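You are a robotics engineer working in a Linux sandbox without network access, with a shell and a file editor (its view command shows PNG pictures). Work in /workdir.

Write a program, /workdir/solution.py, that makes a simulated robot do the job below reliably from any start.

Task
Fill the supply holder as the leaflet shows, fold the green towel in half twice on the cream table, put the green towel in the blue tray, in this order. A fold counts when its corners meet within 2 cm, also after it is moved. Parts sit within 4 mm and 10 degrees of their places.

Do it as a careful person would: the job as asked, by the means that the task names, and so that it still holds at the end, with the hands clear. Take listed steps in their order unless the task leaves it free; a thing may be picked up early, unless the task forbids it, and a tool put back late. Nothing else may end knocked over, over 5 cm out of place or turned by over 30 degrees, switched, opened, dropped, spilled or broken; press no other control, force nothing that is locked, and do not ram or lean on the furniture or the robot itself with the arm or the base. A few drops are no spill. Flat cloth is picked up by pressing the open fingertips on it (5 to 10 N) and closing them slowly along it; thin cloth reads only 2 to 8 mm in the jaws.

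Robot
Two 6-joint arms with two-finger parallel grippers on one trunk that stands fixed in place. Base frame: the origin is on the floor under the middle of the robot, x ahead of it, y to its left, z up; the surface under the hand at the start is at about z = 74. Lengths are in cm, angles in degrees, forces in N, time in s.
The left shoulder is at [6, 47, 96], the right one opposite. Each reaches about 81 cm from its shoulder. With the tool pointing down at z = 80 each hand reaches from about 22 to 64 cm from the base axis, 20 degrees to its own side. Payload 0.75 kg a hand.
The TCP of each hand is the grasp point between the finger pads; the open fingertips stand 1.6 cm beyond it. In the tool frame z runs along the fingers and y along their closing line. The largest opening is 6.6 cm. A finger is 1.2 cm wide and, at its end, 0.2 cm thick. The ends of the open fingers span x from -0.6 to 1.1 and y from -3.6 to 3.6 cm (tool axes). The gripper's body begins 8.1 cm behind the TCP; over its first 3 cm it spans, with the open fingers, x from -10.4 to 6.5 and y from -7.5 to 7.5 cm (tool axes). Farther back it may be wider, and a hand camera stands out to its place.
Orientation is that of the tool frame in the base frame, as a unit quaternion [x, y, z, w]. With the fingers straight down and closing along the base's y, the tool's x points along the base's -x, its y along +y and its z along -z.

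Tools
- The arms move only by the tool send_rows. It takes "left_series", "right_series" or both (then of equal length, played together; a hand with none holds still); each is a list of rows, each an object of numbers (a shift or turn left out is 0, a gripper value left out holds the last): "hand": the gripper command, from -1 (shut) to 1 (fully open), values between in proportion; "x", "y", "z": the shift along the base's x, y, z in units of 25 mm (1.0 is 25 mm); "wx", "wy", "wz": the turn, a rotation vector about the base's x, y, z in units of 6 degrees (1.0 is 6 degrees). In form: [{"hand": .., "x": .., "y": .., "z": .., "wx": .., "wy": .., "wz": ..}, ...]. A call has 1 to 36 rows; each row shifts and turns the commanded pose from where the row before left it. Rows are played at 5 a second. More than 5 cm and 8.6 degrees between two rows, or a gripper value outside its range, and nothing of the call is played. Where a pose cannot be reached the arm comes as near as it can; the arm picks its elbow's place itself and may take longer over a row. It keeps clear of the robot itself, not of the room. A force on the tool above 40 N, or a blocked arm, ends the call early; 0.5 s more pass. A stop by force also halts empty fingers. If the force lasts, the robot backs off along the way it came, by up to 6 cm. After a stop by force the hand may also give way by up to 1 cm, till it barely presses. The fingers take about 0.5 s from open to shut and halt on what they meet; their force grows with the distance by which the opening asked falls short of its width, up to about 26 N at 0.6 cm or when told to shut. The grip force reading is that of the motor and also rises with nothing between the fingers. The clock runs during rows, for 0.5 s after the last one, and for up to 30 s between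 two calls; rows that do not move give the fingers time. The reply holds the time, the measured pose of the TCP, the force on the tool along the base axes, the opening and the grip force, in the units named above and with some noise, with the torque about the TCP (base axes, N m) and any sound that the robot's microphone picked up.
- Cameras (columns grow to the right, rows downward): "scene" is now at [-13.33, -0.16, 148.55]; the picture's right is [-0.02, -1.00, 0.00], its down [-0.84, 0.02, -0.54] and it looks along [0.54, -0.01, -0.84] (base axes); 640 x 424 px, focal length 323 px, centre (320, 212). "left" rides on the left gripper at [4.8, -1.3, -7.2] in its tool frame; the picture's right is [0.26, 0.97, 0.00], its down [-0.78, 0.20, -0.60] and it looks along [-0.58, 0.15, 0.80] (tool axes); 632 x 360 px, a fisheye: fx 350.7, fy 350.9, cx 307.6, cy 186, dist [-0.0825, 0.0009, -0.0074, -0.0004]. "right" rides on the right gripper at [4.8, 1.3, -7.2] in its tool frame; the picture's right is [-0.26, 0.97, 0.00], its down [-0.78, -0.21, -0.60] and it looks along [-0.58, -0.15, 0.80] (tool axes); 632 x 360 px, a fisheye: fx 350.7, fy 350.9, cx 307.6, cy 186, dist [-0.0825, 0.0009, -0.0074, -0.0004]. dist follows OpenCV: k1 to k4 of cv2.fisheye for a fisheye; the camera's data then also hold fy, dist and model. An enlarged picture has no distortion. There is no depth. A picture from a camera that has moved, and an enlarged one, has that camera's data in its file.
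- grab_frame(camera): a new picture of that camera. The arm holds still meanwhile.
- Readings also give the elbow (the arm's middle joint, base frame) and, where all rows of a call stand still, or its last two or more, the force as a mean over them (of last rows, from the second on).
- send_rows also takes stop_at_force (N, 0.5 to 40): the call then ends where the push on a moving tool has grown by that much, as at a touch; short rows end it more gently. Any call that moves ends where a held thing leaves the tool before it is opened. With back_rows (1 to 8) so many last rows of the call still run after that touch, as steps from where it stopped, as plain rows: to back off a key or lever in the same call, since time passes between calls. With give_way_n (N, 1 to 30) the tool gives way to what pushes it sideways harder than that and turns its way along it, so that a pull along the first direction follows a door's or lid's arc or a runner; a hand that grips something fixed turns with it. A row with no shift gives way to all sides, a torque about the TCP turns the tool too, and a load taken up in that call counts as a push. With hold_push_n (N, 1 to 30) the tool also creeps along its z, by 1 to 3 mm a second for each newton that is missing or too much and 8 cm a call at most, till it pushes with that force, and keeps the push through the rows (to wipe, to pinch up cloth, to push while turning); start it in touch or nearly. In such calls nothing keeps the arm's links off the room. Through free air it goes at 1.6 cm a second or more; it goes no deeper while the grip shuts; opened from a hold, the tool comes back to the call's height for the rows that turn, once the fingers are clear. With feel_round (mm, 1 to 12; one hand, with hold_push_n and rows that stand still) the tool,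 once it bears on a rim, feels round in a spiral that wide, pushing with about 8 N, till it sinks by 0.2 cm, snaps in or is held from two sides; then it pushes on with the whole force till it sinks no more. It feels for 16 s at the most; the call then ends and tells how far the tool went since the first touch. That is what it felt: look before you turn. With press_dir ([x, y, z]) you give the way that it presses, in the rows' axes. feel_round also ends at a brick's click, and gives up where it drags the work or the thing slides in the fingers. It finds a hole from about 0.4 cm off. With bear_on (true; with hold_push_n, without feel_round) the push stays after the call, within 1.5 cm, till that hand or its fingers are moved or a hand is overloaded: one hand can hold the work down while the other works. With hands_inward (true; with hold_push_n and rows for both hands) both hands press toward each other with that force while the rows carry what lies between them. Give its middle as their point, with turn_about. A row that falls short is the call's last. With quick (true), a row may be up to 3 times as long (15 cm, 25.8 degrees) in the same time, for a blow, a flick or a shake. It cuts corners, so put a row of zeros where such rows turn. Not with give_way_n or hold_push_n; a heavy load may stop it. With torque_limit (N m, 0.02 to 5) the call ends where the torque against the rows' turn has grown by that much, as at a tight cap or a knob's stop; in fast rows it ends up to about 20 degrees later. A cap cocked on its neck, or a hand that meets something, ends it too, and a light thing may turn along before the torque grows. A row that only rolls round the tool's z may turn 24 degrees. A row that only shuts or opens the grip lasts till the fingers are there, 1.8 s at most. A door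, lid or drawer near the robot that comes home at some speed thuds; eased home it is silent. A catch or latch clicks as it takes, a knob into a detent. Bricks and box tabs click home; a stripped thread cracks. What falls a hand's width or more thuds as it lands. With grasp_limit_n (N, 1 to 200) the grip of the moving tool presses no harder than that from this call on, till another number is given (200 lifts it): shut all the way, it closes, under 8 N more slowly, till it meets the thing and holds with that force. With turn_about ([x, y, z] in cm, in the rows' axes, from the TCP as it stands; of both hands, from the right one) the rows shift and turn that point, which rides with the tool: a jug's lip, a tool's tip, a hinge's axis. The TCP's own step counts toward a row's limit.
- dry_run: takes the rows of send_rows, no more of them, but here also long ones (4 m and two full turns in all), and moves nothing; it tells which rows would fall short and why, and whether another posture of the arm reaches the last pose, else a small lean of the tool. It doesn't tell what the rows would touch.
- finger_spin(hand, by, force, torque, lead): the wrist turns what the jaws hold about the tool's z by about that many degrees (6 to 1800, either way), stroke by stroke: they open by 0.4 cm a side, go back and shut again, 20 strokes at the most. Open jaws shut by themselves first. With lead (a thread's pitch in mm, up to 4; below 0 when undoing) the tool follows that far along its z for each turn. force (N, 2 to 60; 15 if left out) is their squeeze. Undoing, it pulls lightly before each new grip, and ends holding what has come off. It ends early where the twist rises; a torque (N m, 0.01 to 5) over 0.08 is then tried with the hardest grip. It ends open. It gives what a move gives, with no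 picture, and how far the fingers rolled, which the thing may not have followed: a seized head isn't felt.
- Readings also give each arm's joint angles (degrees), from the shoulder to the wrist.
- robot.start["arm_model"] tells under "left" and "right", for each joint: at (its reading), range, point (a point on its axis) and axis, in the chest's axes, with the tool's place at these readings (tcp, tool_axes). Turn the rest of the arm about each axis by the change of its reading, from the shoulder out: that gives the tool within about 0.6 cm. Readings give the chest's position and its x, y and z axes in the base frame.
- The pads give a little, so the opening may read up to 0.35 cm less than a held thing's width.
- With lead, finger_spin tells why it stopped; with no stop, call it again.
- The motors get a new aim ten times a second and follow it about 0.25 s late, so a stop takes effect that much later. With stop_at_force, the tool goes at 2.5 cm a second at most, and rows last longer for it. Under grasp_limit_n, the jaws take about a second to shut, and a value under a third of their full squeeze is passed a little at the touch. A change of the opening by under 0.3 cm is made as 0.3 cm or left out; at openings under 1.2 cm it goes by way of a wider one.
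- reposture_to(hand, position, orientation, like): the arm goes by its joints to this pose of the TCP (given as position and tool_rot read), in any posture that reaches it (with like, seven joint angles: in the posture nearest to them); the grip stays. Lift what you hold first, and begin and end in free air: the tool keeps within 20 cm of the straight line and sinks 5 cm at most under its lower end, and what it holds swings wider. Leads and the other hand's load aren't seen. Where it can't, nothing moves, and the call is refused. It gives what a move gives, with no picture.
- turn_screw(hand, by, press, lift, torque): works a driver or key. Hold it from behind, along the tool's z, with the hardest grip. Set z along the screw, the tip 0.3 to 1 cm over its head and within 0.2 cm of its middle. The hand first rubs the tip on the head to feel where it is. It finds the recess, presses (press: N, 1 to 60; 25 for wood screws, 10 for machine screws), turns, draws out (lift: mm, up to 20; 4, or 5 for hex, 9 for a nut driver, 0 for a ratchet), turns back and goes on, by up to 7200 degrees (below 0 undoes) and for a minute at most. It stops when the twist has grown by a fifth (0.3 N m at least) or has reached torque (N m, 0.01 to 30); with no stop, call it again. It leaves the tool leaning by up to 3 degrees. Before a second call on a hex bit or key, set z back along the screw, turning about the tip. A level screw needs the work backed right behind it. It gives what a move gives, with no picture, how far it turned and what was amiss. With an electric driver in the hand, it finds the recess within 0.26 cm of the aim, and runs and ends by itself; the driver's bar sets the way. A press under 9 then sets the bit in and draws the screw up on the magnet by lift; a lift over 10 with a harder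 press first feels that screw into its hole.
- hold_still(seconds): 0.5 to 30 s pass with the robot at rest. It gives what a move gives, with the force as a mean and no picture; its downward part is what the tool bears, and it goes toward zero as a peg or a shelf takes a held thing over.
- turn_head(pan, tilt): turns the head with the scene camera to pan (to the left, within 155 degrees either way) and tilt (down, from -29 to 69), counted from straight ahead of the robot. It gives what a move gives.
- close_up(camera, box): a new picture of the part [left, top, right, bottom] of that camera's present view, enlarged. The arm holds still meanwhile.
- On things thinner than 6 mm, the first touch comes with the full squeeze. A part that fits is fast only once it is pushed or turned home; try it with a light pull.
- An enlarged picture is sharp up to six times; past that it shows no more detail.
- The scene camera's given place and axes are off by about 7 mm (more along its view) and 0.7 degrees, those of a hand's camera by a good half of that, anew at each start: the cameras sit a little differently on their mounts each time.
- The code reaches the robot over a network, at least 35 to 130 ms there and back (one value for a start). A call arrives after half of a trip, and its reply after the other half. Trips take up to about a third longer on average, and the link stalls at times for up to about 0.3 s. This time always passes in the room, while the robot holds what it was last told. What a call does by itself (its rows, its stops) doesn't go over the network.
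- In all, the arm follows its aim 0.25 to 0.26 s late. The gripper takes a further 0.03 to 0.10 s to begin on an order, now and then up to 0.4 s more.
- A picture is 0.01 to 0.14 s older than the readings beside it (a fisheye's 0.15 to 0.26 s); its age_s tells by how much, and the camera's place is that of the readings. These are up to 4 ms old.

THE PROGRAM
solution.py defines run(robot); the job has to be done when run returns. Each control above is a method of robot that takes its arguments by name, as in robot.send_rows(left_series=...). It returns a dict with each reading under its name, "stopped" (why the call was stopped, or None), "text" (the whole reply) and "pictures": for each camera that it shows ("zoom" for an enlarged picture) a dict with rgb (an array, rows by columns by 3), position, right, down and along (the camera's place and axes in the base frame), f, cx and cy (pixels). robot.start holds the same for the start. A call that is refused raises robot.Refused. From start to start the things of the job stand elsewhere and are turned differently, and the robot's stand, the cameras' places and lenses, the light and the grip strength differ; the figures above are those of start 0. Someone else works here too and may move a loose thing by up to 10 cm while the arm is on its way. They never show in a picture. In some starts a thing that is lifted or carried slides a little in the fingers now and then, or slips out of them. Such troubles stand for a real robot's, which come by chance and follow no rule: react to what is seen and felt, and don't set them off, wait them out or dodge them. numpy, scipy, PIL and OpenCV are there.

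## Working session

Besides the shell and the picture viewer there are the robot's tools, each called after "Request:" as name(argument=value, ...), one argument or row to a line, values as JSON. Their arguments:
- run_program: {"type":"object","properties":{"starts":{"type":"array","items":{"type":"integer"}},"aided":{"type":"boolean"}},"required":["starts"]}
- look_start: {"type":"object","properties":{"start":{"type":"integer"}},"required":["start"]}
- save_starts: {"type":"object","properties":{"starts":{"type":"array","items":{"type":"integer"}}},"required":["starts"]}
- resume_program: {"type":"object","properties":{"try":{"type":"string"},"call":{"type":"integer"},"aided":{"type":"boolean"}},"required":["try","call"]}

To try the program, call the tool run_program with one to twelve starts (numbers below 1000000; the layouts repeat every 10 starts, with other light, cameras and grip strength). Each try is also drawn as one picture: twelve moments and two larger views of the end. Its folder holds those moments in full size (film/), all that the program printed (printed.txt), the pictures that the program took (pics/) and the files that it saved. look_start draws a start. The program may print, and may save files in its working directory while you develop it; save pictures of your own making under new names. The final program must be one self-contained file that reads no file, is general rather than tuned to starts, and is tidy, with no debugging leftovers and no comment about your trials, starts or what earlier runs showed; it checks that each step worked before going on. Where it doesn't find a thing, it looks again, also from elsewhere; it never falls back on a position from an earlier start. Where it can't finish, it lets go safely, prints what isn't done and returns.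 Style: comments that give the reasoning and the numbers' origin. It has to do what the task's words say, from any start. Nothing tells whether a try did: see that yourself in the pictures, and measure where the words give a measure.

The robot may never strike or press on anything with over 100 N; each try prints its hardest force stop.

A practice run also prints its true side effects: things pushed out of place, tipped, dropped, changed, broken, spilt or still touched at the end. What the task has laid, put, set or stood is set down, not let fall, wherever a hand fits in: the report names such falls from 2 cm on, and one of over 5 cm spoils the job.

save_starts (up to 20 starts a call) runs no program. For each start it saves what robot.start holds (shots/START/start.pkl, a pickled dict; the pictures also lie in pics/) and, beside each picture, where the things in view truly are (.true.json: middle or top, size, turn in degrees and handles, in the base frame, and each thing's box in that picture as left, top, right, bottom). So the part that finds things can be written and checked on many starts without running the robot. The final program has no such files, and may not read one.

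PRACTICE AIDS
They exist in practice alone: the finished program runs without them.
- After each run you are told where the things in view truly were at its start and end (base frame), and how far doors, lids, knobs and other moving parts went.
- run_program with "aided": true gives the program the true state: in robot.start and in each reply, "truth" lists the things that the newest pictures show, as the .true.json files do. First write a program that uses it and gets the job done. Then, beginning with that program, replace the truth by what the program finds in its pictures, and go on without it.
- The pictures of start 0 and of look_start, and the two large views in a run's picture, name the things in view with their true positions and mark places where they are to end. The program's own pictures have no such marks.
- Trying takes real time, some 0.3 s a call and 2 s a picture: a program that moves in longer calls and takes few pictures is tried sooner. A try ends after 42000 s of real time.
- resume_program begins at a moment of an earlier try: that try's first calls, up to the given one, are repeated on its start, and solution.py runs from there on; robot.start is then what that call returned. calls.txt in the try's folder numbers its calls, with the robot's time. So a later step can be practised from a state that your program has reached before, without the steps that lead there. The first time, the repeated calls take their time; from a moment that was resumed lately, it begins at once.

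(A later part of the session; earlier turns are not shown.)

View /workdir/pics/a.png

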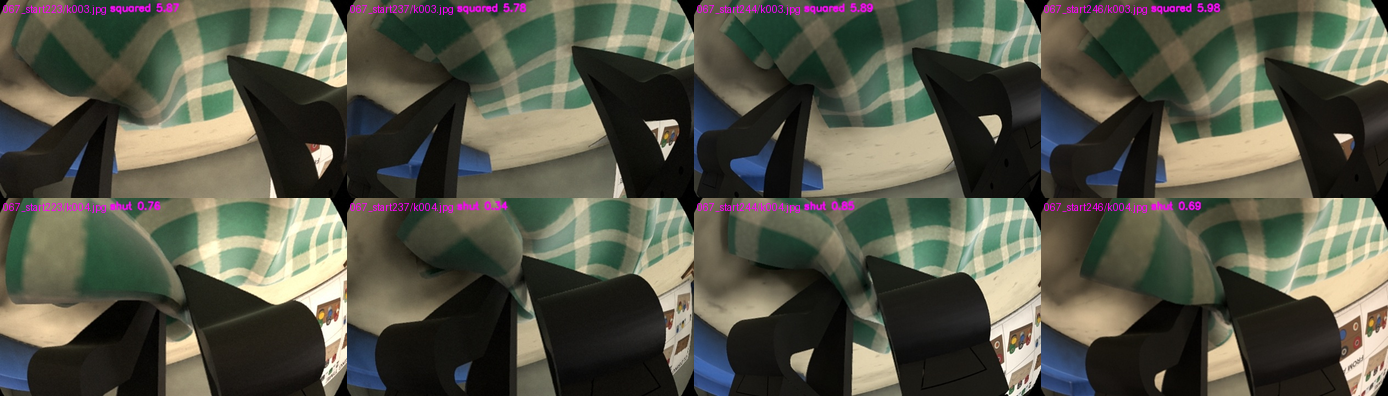

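```bash
cd /workdir && wc -l src/*.py
```

```text
  136 src/10_geometry.py
  301 src/15_things.py
  287 src/20_robot.py
  131 src/30_calib.py
  215 src/40_survey.py
  227 src/50_fill.py
  219 src/60_cloth.py
   35 src/90_main.py
 1551 total
```

```bash
cd /workdir && cat src/60_cloth.py
```

```text
# ---------------------------------------------------------------- folding the towel

LAYER = 0.1   # thickness of the pressed cloth, and what each layer adds twice to the reading of the shut jaws
# Above the usual 5 to 10 N: some of the push is lost to the joints' friction, and both fingers have to bear.
PRESS = 16
PINCH = 5.2   # opening for the first crease: wider, the fingers gather a lopsided double pleat; narrower, they slip


class Folder:
    """Folds the towel and takes it to the tray.

    The cloth is stiff and slippery: held by its corners it curls. So the first fold is made by lifting the
    towel along the crease, and the second by carrying one end of the taut strip over to the other.
    """

    def __init__(self, rig, table_edge, tray):
        self.rig, self.arms = rig, (rig.left, rig.right)
        self.near = max(table_edge + 2.0, 32.0)   # the folded towel's near side: close to the robot, for its reach
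        # Its middle after the first fold, so that a finger fits between its right end and the tray.
        self.middle = np.clip(tray.pos[1] + Tray.HALF[1] + 5 + TOWEL_SIZE[1] / 2, 0, 4)

    def carry(self, paths, speed=12):
        """Move with cloth in the fingers. A move stops when the cloth settles flatter in them, so go on from there."""
        for _ in range(4):
            arm, poses = next(iter(paths.items()))
            points = [arm.pose()[0]] + [pos for pos, _ in poses]
            stopped = self.rig.move(paths, speed)
            here = arm.pose()[0]
            log('  carried',[(a.pose()[0]-p[-1][0],a.width) for a,p in paths.items()],stopped and stopped[:50]) #DEV
            if not stopped and norm(here - points[-1]) < 2.5:
                return
            leg = np.argmin([norm(here - a) + norm(b - here) - norm(b - a) for a, b in zip(points, points[1:])])
            leg = min(leg + (not stopped), len(poses) - 1)   # no stop: that pose was out of reach
            paths = {arm: poses[leg:] for arm, poses in paths.items()}

    def press(self, arms, rows=({},) * 6, **options):
        """Play rows for one or both hands while their fingertips bear on what is under them."""
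        series = {f"{arm.side}_series": list(rows) for arm in arms}
        return self.rig.call("send_rows", **series, press_dir=[0, 0, -1], **{"hold_push_n": PRESS, **options})["stopped"]

    def touch_down(self, goals, opening, **options):
        """Set the fingertips of one or both hands down at these (point, tool axes) and keep them pressed."""
        for height, speed in ((2.2, 8), (1.1, 5)):
            self.rig.move({arm: [tips(point, height, axes)] for arm, (point, axes) in goals.items()}, speed, opening)
            opening = None
        self.press(goals, bear_on=True, **options)

    def level(self, arms):
        """Half a degree of tilt leaves one finger in the air; giving way to the torque brings both to bear."""
        self.press(arms, bear_on=True, give_way_n=3)
        log('  level',[(tipof(a),rotvec(a.pose()[1]@DOWN.T),a.reading('force'),a.reading('ft_torque')) for a in arms]) #DEV

    def close(self, arms, opening, steps=np.zeros((11, 6)), **options):
        """Shut the pressed fingers slowly, while the hand makes these steps (turn, shift)."""
        rest = list(zip(np.linspace(opening, 0, 12)[1:], steps))
        # The call ends early whenever the pleat gives, as if something had left the fingers: go on from there.
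        while rest and self.press(arms, [{"hand": hand_value(w), **row(step)} for w, step in rest] + [{}],
                                  grasp_limit_n=200, **options):
            log('  closing',self.rig.state['stopped'][:60],[a.width for a in arms]) #DEV
            rest = [(w, step) for w, step in rest[1:] if w < max(arm.width for arm in arms) - 0.1]
        self.rig.call("send_rows", **{f"{arm.side}_series": [{"hand": -1}] for arm in arms})
        log('  shut',[(tipof(a),a.width,rotvec(a.pose()[1]@DOWN.T)) for a in arms]) #DEV
        if min(arm.width for arm in arms) < 0.15:
            raise Setback("the fingers have not caught the cloth")

    def sweep(self, seen, edge, inward, axes, opening, layers):
        """Gather all layers at an edge: the outer finger slides on the bare table and pushes them against the
        inner one, which stands still on them. Pinched from above, only the top layer would come."""
        arm, across = self.rig.right, np.cross(inward, UP)
        tilts = np.minimum(np.degrees(np.arctan2((layers + 0.5) * LAYER, np.linspace(opening, 0, 12))), 8)

        def step(tilt, shift):   # about the fingertips
            return np.r_[across * tilt, inward * (shift - TIP * np.radians(tilt))]

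        def rep(name): #DEV
            t,R,w=tipof(arm),arm.pose()[1],arm.width; e=[t+sg*w/2*R[:,1]*np.sign(R[:,1]@inward) for sg in (1,-1)] #DEV
            log('  SW',name,'w',w,'tilt',round(float(rotvec(R@axes.T)@across),1),'in',round(float((e[0]-edge)@inward),2),'out',round(float((e[1]-edge)@inward),2),'F',round(-(inward@arm.reading('force')),1),arm.reading('force')[2],'T',round(-(across@arm.reading('ft_torque')),2)) #DEV
        point, tilted = edge + inward * (opening / 2 - 0.8), rot(across * (tilts[0] + 4.5)) @ axes
        arm.go(tips(point, 5.5, tilted), speed=17, opening=opening)
        check_unmoved(self.rig, seen.view, seen.outline, "green", "towel")
        # First the outer finger alone, which finds the edge and levels the layers' ends. Friction holds it
        # back by 1.8 cm; the arm stays that taut, and so keeps this finger down while the jaws shut.
        self.touch_down({arm: (point, tilted)}, opening, hold_push_n=8)
        rep('down') #DEV
        self.press([arm], [row(step(0, 3.8 / 7))] * 7, bear_on=True, hold_push_n=8)
        rep('pushed') #DEV
        excess = rotvec(arm.pose()[1] @ axes.T) @ across - tilts[0]
        self.press([arm], [row(step(-excess / 3, 0))] * 3 + [{}], bear_on=True, hold_push_n=13)
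        rep('level'); shot(arm,'squared') #DEV
        self.close([arm], opening, [step(tilt, opening / 22) for tilt in np.diff(tilts)], hold_push_n=13)
        rep('end'); shot(arm,'shut') #DEV

    def look(self, low, high):
        """What shows of the towel between these two corners on the table."""
        box = block(at(low, TABLE), at(high, TABLE + 3))
        return Towel(self.rig.zoom(box), box)

    def find(self, size, what):
        """The towel, which should now be about this long along x and y."""
        towel = look_for(self.rig, find_towel, "the towel")
        log('SEEN',what,towel.size,towel.corners[:,:2].ravel(),cs(self.rig)); keept(towel) #DEV
        if np.abs(towel.size - size).max() > 3.5:
            raise Trouble(f"the towel does not lie {what}: it measures {towel.size[0]:.0f} by {towel.size[1]:.0f} cm")
        return towel

    def pinch(self):
        """Pinch the flat towel on its long middle line, 3 cm from each end. Returns both (point, tool axes)."""
        right, towel = self.rig.right, self.find(TOWEL_SIZE, "flat")
        first_sighting(right, towel)
        for y in (-3, -15):   # the right arm's postures in the two later grasps
            xy = (max(self.near + 6, towel.middle[0] - 8), towel.middle[1] + y)
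            right.go(right.reachable(xy, 14, DOWN), right.reachable(xy, 9, DOWN), speed=17)
            sight_towel(right, towel)
        ends = (towel.corners[0] + towel.corners[3]) / 2, (towel.corners[1] + towel.corners[2]) / 2
        along, goals = unit(ends[0] - ends[1]), {}
        for arm, end in zip(self.arms, ends):   # the half degree takes the excess load off the nearer finger
            goals[arm] = end - arm.sign * 3 * along, rot(0.5 * along) @ tool(heading(along) - 90 - arm.sign * 90)
        self.rig.move({arm: [tips(point, 14, axes), tips(point, 7, axes)] for arm, (point, axes) in goals.items()}, 17, PINCH)
        for arm in self.arms:
            sight_towel(arm, towel)
        c0=corners(self.rig) #DEV
        self.rig.move({arm: [tips(point, 5, axes)] for arm, (point, axes) in goals.items()}, 17)
        self.touch_down(goals, PINCH)
        self.level(self.arms)
        self.close(self.arms, PINCH)
        cs(self.rig,towel.middle); log('PINCH',(corners(self.rig)-c0)[[0,3,1,2],0]) #DEV
        return goals

    def first_fold(self):
        """Lift the towel by its middle line till the halves hang together, and lay them down away from the robot."""
        goals = self.pinch()
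        half = norm(self.arms[0].pose()[0] - self.arms[1].pose()[0]) / 2 + 0.1

        def over(arm, x, z, lean):   # x from the crease's place
            return arm.reachable((self.near + 14 + x, self.middle + arm.sign * half), z, rot([0, lean, 0]) @ tool(-arm.sign * 90))

        lay = [(-21, 17, 0), (-21, 14.5, 0), (-12.3, 10.3, 6), (-7.3, 5, 12)]
        self.carry({arm: [tips(point, 6, axes), tips(point, 17, axes)] + [over(arm, *p) for p in lay]
                    for arm, (point, axes) in goals.items()})
        self.carry({arm: [over(arm, -3.3, 2.5, 14), over(arm, -1.3, 1.8, 14)] for arm in self.arms})
        self.rig.call("send_rows", **{f"{arm.side}_series": [{"hand": hand_value(2.5)}, {}] for arm in self.arms})
        self.rig.move({arm: [over(arm, 2.7, 2.5, 10), over(arm, 2.7, 10, 0)] for arm in self.arms}, 14)
        self.rig.move({arm: [([32, arm.sign * 38, 98], DOWN)] for arm in self.arms}, 17)
        self.rig.park()

    def second_fold(self):
        """Take the strip's right end, draw it up till the left end lies in the middle, and carry it over to that."""
        arm, strip = self.rig.right, self.find(TOWEL_SIZE / [2, 1], "folded once")
        ahead, left = strip.axes.T[:2]
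        end = strip.edge(strip.corners[1] + 6.7 * ahead, -left)
        x = end[0]
        back = next((b for b in range(0, 30, 5) if arm.reaches(*tips((x, -3.5), 3, rot([-30, 0, 0]) @ tool(0, b)))), 30)
        arm.go(([32, -38, 98], DOWN), speed=17)
        self.sweep(strip, end, left, tool(heading(ahead), back), 5.8, 2)

        def over(xy, z, lean=0):   # the hand leans to the left
            poses = [tips(xy, z, rot([-less, 0, 0]) @ tool(0, back)) for less in range(lean, lean - 20, -2)]
            return next((pose for pose in poses if arm.reaches(*pose)), poses[-1])

        self.carry({arm: [over((x, -19), 7, -10), over((x, -25), 13, -20), over((x, -29), 17, -15)]})
        tail = self.look((x - 11, -4), (x + 11, 10))
        log('dragged',back,cs(self.rig)); log('  seen',tail.corners[:,:2].ravel()); keept(tail) #DEV
        end = tail.edge(tail.corners[0] + 6.7 * AHEAD, LEFT)
        self.carry({arm: [over(end - 19.3 * LEFT, 17), over(end - 12.3 * LEFT, 11, 10), over(end - 7 * LEFT, 5.5, 25)]})
        self.carry({arm: [over(end - P['short'] * LEFT, 2.8, 30)]})
        arm.grip(6.0, rows=3)
        tcp, axes = arm.pose()
        arm.go((tcp - 2 * axes[:, 2] + 6 * UP, axes), (tcp + 12 * UP, tool(0, back)), speed=12)
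        self.rig.park()

    def transfer(self):
        """Lift the folded towel by its open end and lay it into the tray, drawing it towards the robot."""
        arm = self.rig.right
        self.find(TOWEL_SIZE / 2, "folded twice")
        savecal(self.rig,edge=self.near-2) #DEV
        overview = self.rig.zoom(OVERVIEW)
        tray = look_for(self.rig, find_tray, "the tray", overview).levelled()
        way, side = tray.axes.T[:2]
        rim = tray.world(block(at(-Tray.HALF, 0), at(Tray.HALF + [3, 0], 0)))   # its far wall hides 3 cm of table

        def pose(xy, z, yaw, lean=0):
            return arm.reachable(xy, z, rot([0, 0, heading(way)]) @ rot([0, -lean, 0]) @ tool(yaw))

        for z in (14, 7):
            arm.go(pose(tray.world([-5, -5, 0]), z, 90), speed=17)
            view = arm.look()
            check_unmoved(self.rig, overview, rim, "blue", "tray")
            sight_thing(arm, view, tray, 1.2)
        arm.go(pose(tray.world([-5, -5, 0]), 16, 90), ([32, -38, 98], DOWN), speed=17)
        pack = self.find(TOWEL_SIZE / 2, "folded twice")
        ahead, left = pack.axes.T[:2]
        end = pack.edge(pack.corners[0] + 3 * ahead, left)
        self.sweep(pack, end, -left, arm.reachable(end, 0, tool(heading(ahead)))[1], 6.1, 4)
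        start = arm.pose()[0]

        # Along the tray, height, lean. The grip is 3.8 cm off the towel's middle line. The hand ends upright:
        # leaning, it would leave the lowest layer tucked under.
        lay = [(9.5, 22, 15), (9, 17, 20), (4.5, 11.5, 30), (0, 7, 35), (-4.8, max(3.5,P['z']+1), 40), (-6, P['z']+.8, 10), (-6, P['z'], 3)]
        lay = [pose(tray.pos + x * way - 3.8 * side, z, 90, lean) for x, z, lean in lay]
        self.carry({arm: [pose(start, 7, 0), pose(start - 5 * LEFT, 22, 0)]})
        self.carry({arm: [pose((start + lay[0][0]) / 2, 24, 45, 10)] + lay[:2]})
        self.carry({arm: lay[2:5]})
        self.carry({arm: lay[5:]}, speed=8)
        snap(self.rig,'laid',tray.pos) #DEV
        arm.send([{"hand": hand_value(w), **row(np.r_[0, 0, 0, way / P['n']])} for w in np.linspace(0.6, 6, P['n']+1)[1:]] + [{}] * 2)
        tcp, axes = arm.pose()
        arm.go((tcp + 7 * UP, axes), (tcp + 18 * UP, axes), speed=15)
        self.rig.park()
        snap(self.rig,'END',tray.pos) #DEV
        after(self,tray,pose) #DEV

    def check_stowed(self):
        tray = look_for(self.rig, find_tray, "the tray").levelled()
        towel = look_for(self.rig, find_towel, "the towel")
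        inside = np.all(np.abs(tray.local(towel.outline)[:, :2]) < Tray.HALF + [2, 1], axis=1)
        log('STOWED',inside.mean(),towel.size) #DEV
        if inside.mean() < 0.95:
            raise Trouble("the towel does not lie within the tray")
```

```bash
cd /workdir && cat src/20_robot.py src/90_main.py
```

```text
# ---------------------------------------------------------------- arms

def finger_rings(opening):
    """Cross-sections of both fingers from tip to root, in tool axes, four corners each (measured in side views)."""
    sections = [(1.7, -0.5, 0.75, 0.0, 0.25), (0.85, -0.75, 0.95, 0.0, 0.5), (0.0, -1.0, 1.1, 0.0, 0.8),
                (-1.0, -1.35, 1.3, 0.05, 1.2), (-2.0, -1.7, 1.5, 0.1, 1.6), (-3.0, -2.15, 1.8, 0.15, 2.0),
                (-4.0, -2.6, 2.1, 0.2, 2.3), (-5.5, -3.1, 2.8, 0.3, 2.7)]   # z, x from, x to, inner and outer face
    return np.array([[[[x, side * (opening / 2 + y), z] for x in (x0, x1) for y in (inner, outer)]
                      for z, x0, x1, inner, outer in sections] for side in (-1, 1)])


def hand_points(opening):
    """Points on the outside of the hand, in tool axes: fingers, their rail, and the cameras on both sides."""
    rings = finger_rings(opening)
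    boxes = [([-2, -7.6, -9.8], [2, 7.6, -7.3]), ([2, -2.3, -9.4], [6.4, 2.3, -7.0]), ([-12, -2.3, -13.8], [-7, 2.3, -9.4])]
    solid = [np.stack(np.meshgrid(*(np.linspace(a, b, int((b - a) / 1.5) + 2) for a, b in zip(*box))), -1) for box in boxes]
    return np.vstack([p.reshape(-1, 3) for p in [rings, (rings[:, :, 1] + rings[:, :, 3]) / 2] + solid])


def tool(yaw=0.0, lean=0.0):
    """Tool axes: fingers down, the hand leaning back towards the robot by lean, all turned about the vertical by yaw."""
    return rot([0, 0, yaw]) @ rot([0, -lean, 0]) @ DOWN


def tips(xy, height, axes):
    """The pose that has the middle of the fingertips this high over the table."""
    return at(xy, TABLE + height) - TIP * axes[:, 2], axes


class Arm:
    """One arm: its kinematics and what has been learned of the error of its readings.

    'True' poses are in the frame of the scene camera, in which everything is located.
    """

    JOINTS = [0, 1, 3, 4, 5, 6]    # the third of the seven listed joints is locked
    REACH = 59.3                   # shoulder to wrist: 60.6 when stretched, less a margin
    WRIST = 20.0                   # wrist to TCP (arm model)
    # Degrees that each joint's command has to go back before friction lets the joint follow. Measured by
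    # reversing them, and taken a little low so as not to overshoot; the shoulder's holds at 50 cm of reach.
    PLAY = np.array([0.35, 1.3, 0.9, 0.2, 0.1, 0.0])

    def __init__(self, rig, side):
        self.rig, self.side = rig, side
        self.sign = 1 if side == "left" else -1
        self.model = rig.state["arm_model"][side]
        self.chest = np.array(rig.state["chest position"], float)
        self.shoulder = self.chest + self.model["point"][1]
        self.sightings = []        # (read TCP, Jacobian, error as turn and shift)
        self.mount = None          # true less given place of the hand camera, tool axes
        self.lead = np.zeros(6)    # where each joint's command stands in its play, from -1 to 1

    def reading(self, name):
        return self.rig.state[f"{self.side}_{name}"]

    @property
    def width(self):
        return self.reading("grip_width")

    def read_pose(self):
        return np.array(self.reading("position"), float), Rotation.from_quat(self.reading("tool_rot")).as_matrix()

    def _kinematics(self, angles):
        """TCP, tool axes, and the Jacobian (turn, shift) per degree of each joint."""
        m, turn, shift, axes, points = self.model, np.eye(3), self.chest, [], []
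        for j in self.JOINTS:
            axis, point = np.array(m["axis"][j]), np.array(m["point"][j])
            axes.append(turn @ axis)
            points.append(turn @ point + shift)
            step = rot(axis * (angles[j] - m["at"][j]))
            shift, turn = shift + turn @ (point - step @ point), turn @ step
        tcp, axes = turn @ m["tcp"] + shift, np.array(axes)
        jacobian = np.hstack([axes, np.radians(np.cross(axes, tcp - np.array(points)))]).T
        return tcp, turn @ np.array(m["tool_axes"]).T, jacobian

    def _jacobian_at(self, pos, axes):
        angles = np.array(self.reading("joint angles"), float)
        for _ in range(25):
            tcp, tool, jacobian = self._kinematics(angles)
            miss = np.r_[rotvec(axes @ tool.T), pos - tcp]
            if norm(miss) < 0.3:
                break
            step = np.linalg.solve(jacobian.T @ jacobian + 1e-3 * np.eye(6), jacobian.T @ miss)
            angles[self.JOINTS] += step / max(1, np.abs(step).max() / 20)
        return jacobian

    @staticmethod
    def _covariance(a, b):
        """Prior of the error at two poses: offsets of the joints (the wrist's are the large ones),
        the scene camera's own error, and a part that changes over a hand's length or two."""
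        joints = np.diag(np.square([1.0, 1.0, 1.0, 4.0, 2.0, 3.0]))
        common = np.diag(np.square([0.5] * 3 + [1.0] * 3))
        local = np.diag(np.square([0.5] * 3 + [0.35] * 3)) * np.exp(-0.5 * (norm(a[0] - b[0]) / 15) ** 2)
        return a[1] @ joints @ b[1].T + common + local

    def learn(self, pos, axes):
        """Note that the tool is truly at this pose now."""
        read_pos, read_axes = self.read_pose()
        error = np.r_[rotvec(axes @ read_axes.T), pos - read_pos]
        self.sightings = [s for s in self.sightings if norm(s[0] - read_pos) > 2.5]
        self.sightings.append((read_pos, self._jacobian_at(read_pos, read_axes), error))
        play = np.diag(np.square([0.35] * 3 + [0.15] * 3) .tolist() * len(self.sightings))
        gram = np.block([[self._covariance(a, b) for b in self.sightings] for a in self.sightings])
        self.weights = np.linalg.solve(gram + play, np.concatenate([s[2] for s in self.sightings]))

    def error(self, pos, axes):
        """Expected error (turn, shift) of the readings at a pose: a Gaussian process over the sightings."""
        if not self.sightings:
            return np.zeros(6)
        here = (pos, self._jacobian_at(pos, axes))
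        return np.hstack([self._covariance(here, s) for s in self.sightings]) @ self.weights

    def pose(self):
        """Best estimate of the true pose."""
        pos, axes = self.read_pose()
        error = self.error(pos, axes)
        return pos + error[3:], rot(error[:3]) @ axes

    def to_reading(self, pos, axes):
        """What the arm will read when it is truly at this pose."""
        error = np.zeros(6)
        for _ in range(2):
            error = self.error(pos - error[3:], rot(-error[:3]) @ axes)
        return pos - error[3:], rot(-error[:3]) @ axes

    def reaches(self, pos, axes):
        pos, axes = self.to_reading(np.asarray(pos, float), axes)
        return norm(pos - self.WRIST * axes[:, 2] - self.shoulder) < self.REACH

    def reachable(self, xy, height, axes):
        """The fingertips' pose, with the hand leaning back towards the robot as far as the reach asks."""
        for lean in range(0, 31, 2):
            pose = tips(xy, height, rot([0, -lean, 0]) @ axes)
            if self.reaches(*pose):
                break
        return pose

    def look(self):
        """A hand picture, its camera placed by the best estimate; view.tcp and view.tool are the pose with it."""
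        self.rig.call("hold_still", seconds=0.5)  # the picture is up to 0.26 s old: let the arm settle
        return self.view(self.rig.call("grab_frame", camera=self.side)["pictures"][self.side])

    def view(self, picture):
        view, (read_pos, read_axes) = View(picture), self.read_pose()
        if self.mount is not None:
            view.pos = view.pos + read_axes @ self.mount
        view = view.moved(self.error(read_pos, read_axes), read_pos)
        view.tcp, view.tool = self.pose()
        return view

    def correct(self, change):
        """Learn from a picture whose camera had to be moved by change (about the TCP) to fit."""
        pos, axes = self.pose()
        self.learn(pos + change[3:], rot(change[:3]) @ axes)

    def go(self, *poses, **options):
        return self.rig.move({self: poses}, **options)

    def can_go(self, *poses):
        """Whether the robot itself expects to get through these poses."""
        reply = self.rig.robot.dry_run(**{f"{self.side}_series": [row(leg) for leg in self.legs(poses)]})
        return not reply.get(f"{self.side} hand would fall short")

    def legs(self, poses):
        """The (turn, shift) from each of these true poses to the next, beginning where the tool is."""
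        read = [self.read_pose()] + [self.to_reading(np.asarray(p, float), r) for p, r in poses]
        return [np.r_[rotvec(b[1] @ a[1].T), b[0] - a[0]] for a, b in zip(read, read[1:])]

    def rows(self, steps):
        """Rows for these steps (turn, shift), with the play added for each joint that reverses."""
        angles, rows = np.array(self.reading("joint angles"), float), []
        for step in steps:
            tcp, _, jacobian = self._kinematics(angles)
            turns = np.linalg.solve(jacobian.T @ jacobian + 1e-5 * np.eye(6), jacobian.T @ step).clip(-20, 20)
            angles[self.JOINTS] += turns
            cross = np.clip(self.lead + np.clip(turns / 0.08, -1, 1), -1, 1) - self.lead
            self.lead += cross
            play = self.PLAY * [1, norm((tcp - self.shoulder)[:2]) / 50, 1, 1, 1, 1]
            rows.append(row(step + jacobian @ (cross * play / 2)))
        return rows

    def nudge(self, point, shift, down=0.0):
        """Shift a point of the tool (tool axes) sideways by a few millimetres while the tool sinks by down.

        The shift is left to the wrist, whose play is the smallest: half a centimetre tilts the tool by under
        two degrees, and shoulder and elbow need not reverse. A small roll to and fro keeps the wrist from sticking.
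        """
        axes = self.pose()[1]
        wrist = self._kinematics(np.array(self.reading("joint angles"), float))[2][:, 3:5]
        moves = wrist[3:] + np.radians(np.cross(wrist[:3].T, axes @ point)).T
        step = wrist @ np.linalg.lstsq(moves[:2], shift[:2], rcond=0.1)[0].clip(-3, 3) - np.r_[0, 0, 0, UP * down]
        roll = np.r_[2 * self.read_pose()[1][:, 2], 0, 0, 0]
        return self.send(self.rows([step / 2 + roll, step / 2 - roll]))["stopped"]

    def send(self, rows, **options):
        return self.rig.call("send_rows", **{f"{self.side}_series": rows}, **options)

    def grip(self, width, rows=3, **options):
        return self.send([{"hand": hand_value(width)}] + [{}] * (rows - 1), **options)


def hand_value(width):
    """Gripper command for an opening in cm."""
    return float(np.clip(2 * width / FULL - 1, -1, 1))


def row(step):
    """A row of send_rows from a turn in degrees and a shift in cm."""
    return dict(zip(("wx", "wy", "wz", "x", "y", "z"), (np.asarray(step, float) / np.repeat([6, 2.5], 3)).tolist()))


SCENE_PIVOT = np.array([50.0, 0.0, TABLE])


class Rig:
    """The robot with its latest readings."""

    def __init__(self, robot):
        self.robot, self.state = robot, dict(robot.start)
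        self.left, self.right = Arm(self, "left"), Arm(self, "right")
        self.frame = None                 # the scene camera's whole view, for aiming its enlargements
        self.scene_error = np.zeros(6)    # its true less its given place: turn about SCENE_PIVOT, shift

    def call(self, name, **arguments):
        reply = getattr(self.robot, name)(**arguments)
        self.state.update(reply)
        return reply

    def move(self, paths, speed=15.0, opening=None, **options):
        """Lead one or both tools through lists of true poses, at speed cm/s. Returns why it stopped, or None."""
        steps = {arm: [] for arm in paths}
        for legs in zip(*(arm.legs(poses) for arm, poses in paths.items())):
            # Five rows a second; 3.4 cm and 6 degrees a row leave room for the play under the rows' limit.
            count = int(np.ceil(max(max(norm(leg[3:]) * 5 / min(speed, 17), norm(leg[:3]) / 6, 2) for leg in legs)))
            for arm, leg in zip(paths, legs):
                steps[arm] += [leg / count] * count
        series = {arm: arm.rows(steps[arm]) for arm in paths}
        for rows in series.values():
            if opening is not None:
                rows[0]["hand"] = hand_value(opening)
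        total = len(next(iter(series.values())))
        for first in range(0, total, 36):
            part = {f"{arm.side}_series": rows[first:first + 36] for arm, rows in series.items()}
            stopped = self.call("send_rows", **part, **options)["stopped"]
            if stopped:
                return stopped
        return None

    def park(self):
        """Both hands up and to the sides, where they hide nothing from the scene camera."""
        self.move({arm: [([25, arm.sign * 50, 108], DOWN)] for arm in (self.left, self.right)}, speed=20)

    def withdraw(self):
        """Let go of anything in the fingers, go straight up out of the way of things, and park."""
        arms = (self.left, self.right)
        for arm in arms:
            arm.grip(FULL)
        self.move({arm: [(at(pos, max(pos[2], TABLE + 14)), axes)] for arm in arms for pos, axes in [arm.pose()]}, 12)
        self.park()

    def aim_head(self, pan, tilt):
        self.call("turn_head", pan=pan, tilt=tilt)
        self.call("hold_still", seconds=0.5)
        self.frame = View(self.call("grab_frame", camera="scene")["pictures"]["scene"])

    def zoom(self, points, margin=4):
        """An enlarged scene picture that shows these points."""
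        frame = self.frame.moved(self.scene_error, SCENE_PIVOT)
        uv = frame.project(np.asarray(points, float).reshape(-1, 3))
        low = np.clip(uv.min(0) - margin, 0, frame.size - 20)
        high = np.clip(uv.max(0) + margin, low + 19, frame.size - 1)
        reply = self.call("close_up", camera="scene", box=[int(v) for v in np.r_[low, high]])
        return View(reply["pictures"]["zoom"]).moved(self.scene_error, SCENE_PIVOT)


def persist(rig, step, *arguments, tries=3):
    """Do a step, starting it afresh with empty, parked hands after each setback."""
    for _ in range(tries):
        try:
            return step(*arguments)
        except Setback as setback:
            reason = str(setback)
            print(f"Setback: {reason}.")
            log('SETBACK',reason) #DEV
            rig.withdraw()
    raise Trouble(reason)

# ---------------------------------------------------------------- the job

def survey(rig):
    """Clear the view, correct the scene camera, and find what stays put: holder, leaflet and table edge."""
    rig.park()
    rig.aim_head(*HEAD_VIEWS[0])
    overview = rig.zoom(OVERVIEW)
    holder, tray = look_for(rig, find_holder, "the holder", overview), look_for(rig, find_tray, "the tray", overview)
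    holder = level_scene(rig, holder, tray, overview.pos)[0]
    overview = overview.moved(rig.scene_error, SCENE_PIVOT)
    seats, leaflet = look_for(rig, find_leaflet, "the leaflet", overview)
    table_edge = look_for(rig, find_table_edge, "the table's edge", overview)
    return Filler(rig, holder, leaflet, seats), Folder(rig, table_edge, tray)


def run(robot):
    rig = Rig(robot)
    to_do = ["fill the holder", "fold the towel once", "fold it again", "put it in the tray"]
    try:
        filler, folder = survey(rig)
        persist(rig, filler.calibrate)
        if not SKIP_FILL: #DEV
            filler.fill()
        to_do.pop(0)
        for step in (folder.first_fold, folder.second_fold):
            persist(rig, step)
            to_do.pop(0)
        persist(rig, folder.transfer)
        folder.check_stowed()
        print("All done.")
    except (Trouble, robot.Refused) as trouble:
        log('TROUBLE',trouble) #DEV
        rig.withdraw()
        print(f"Stopped: {trouble}. Not done: {'; '.join(to_do)}.")
```

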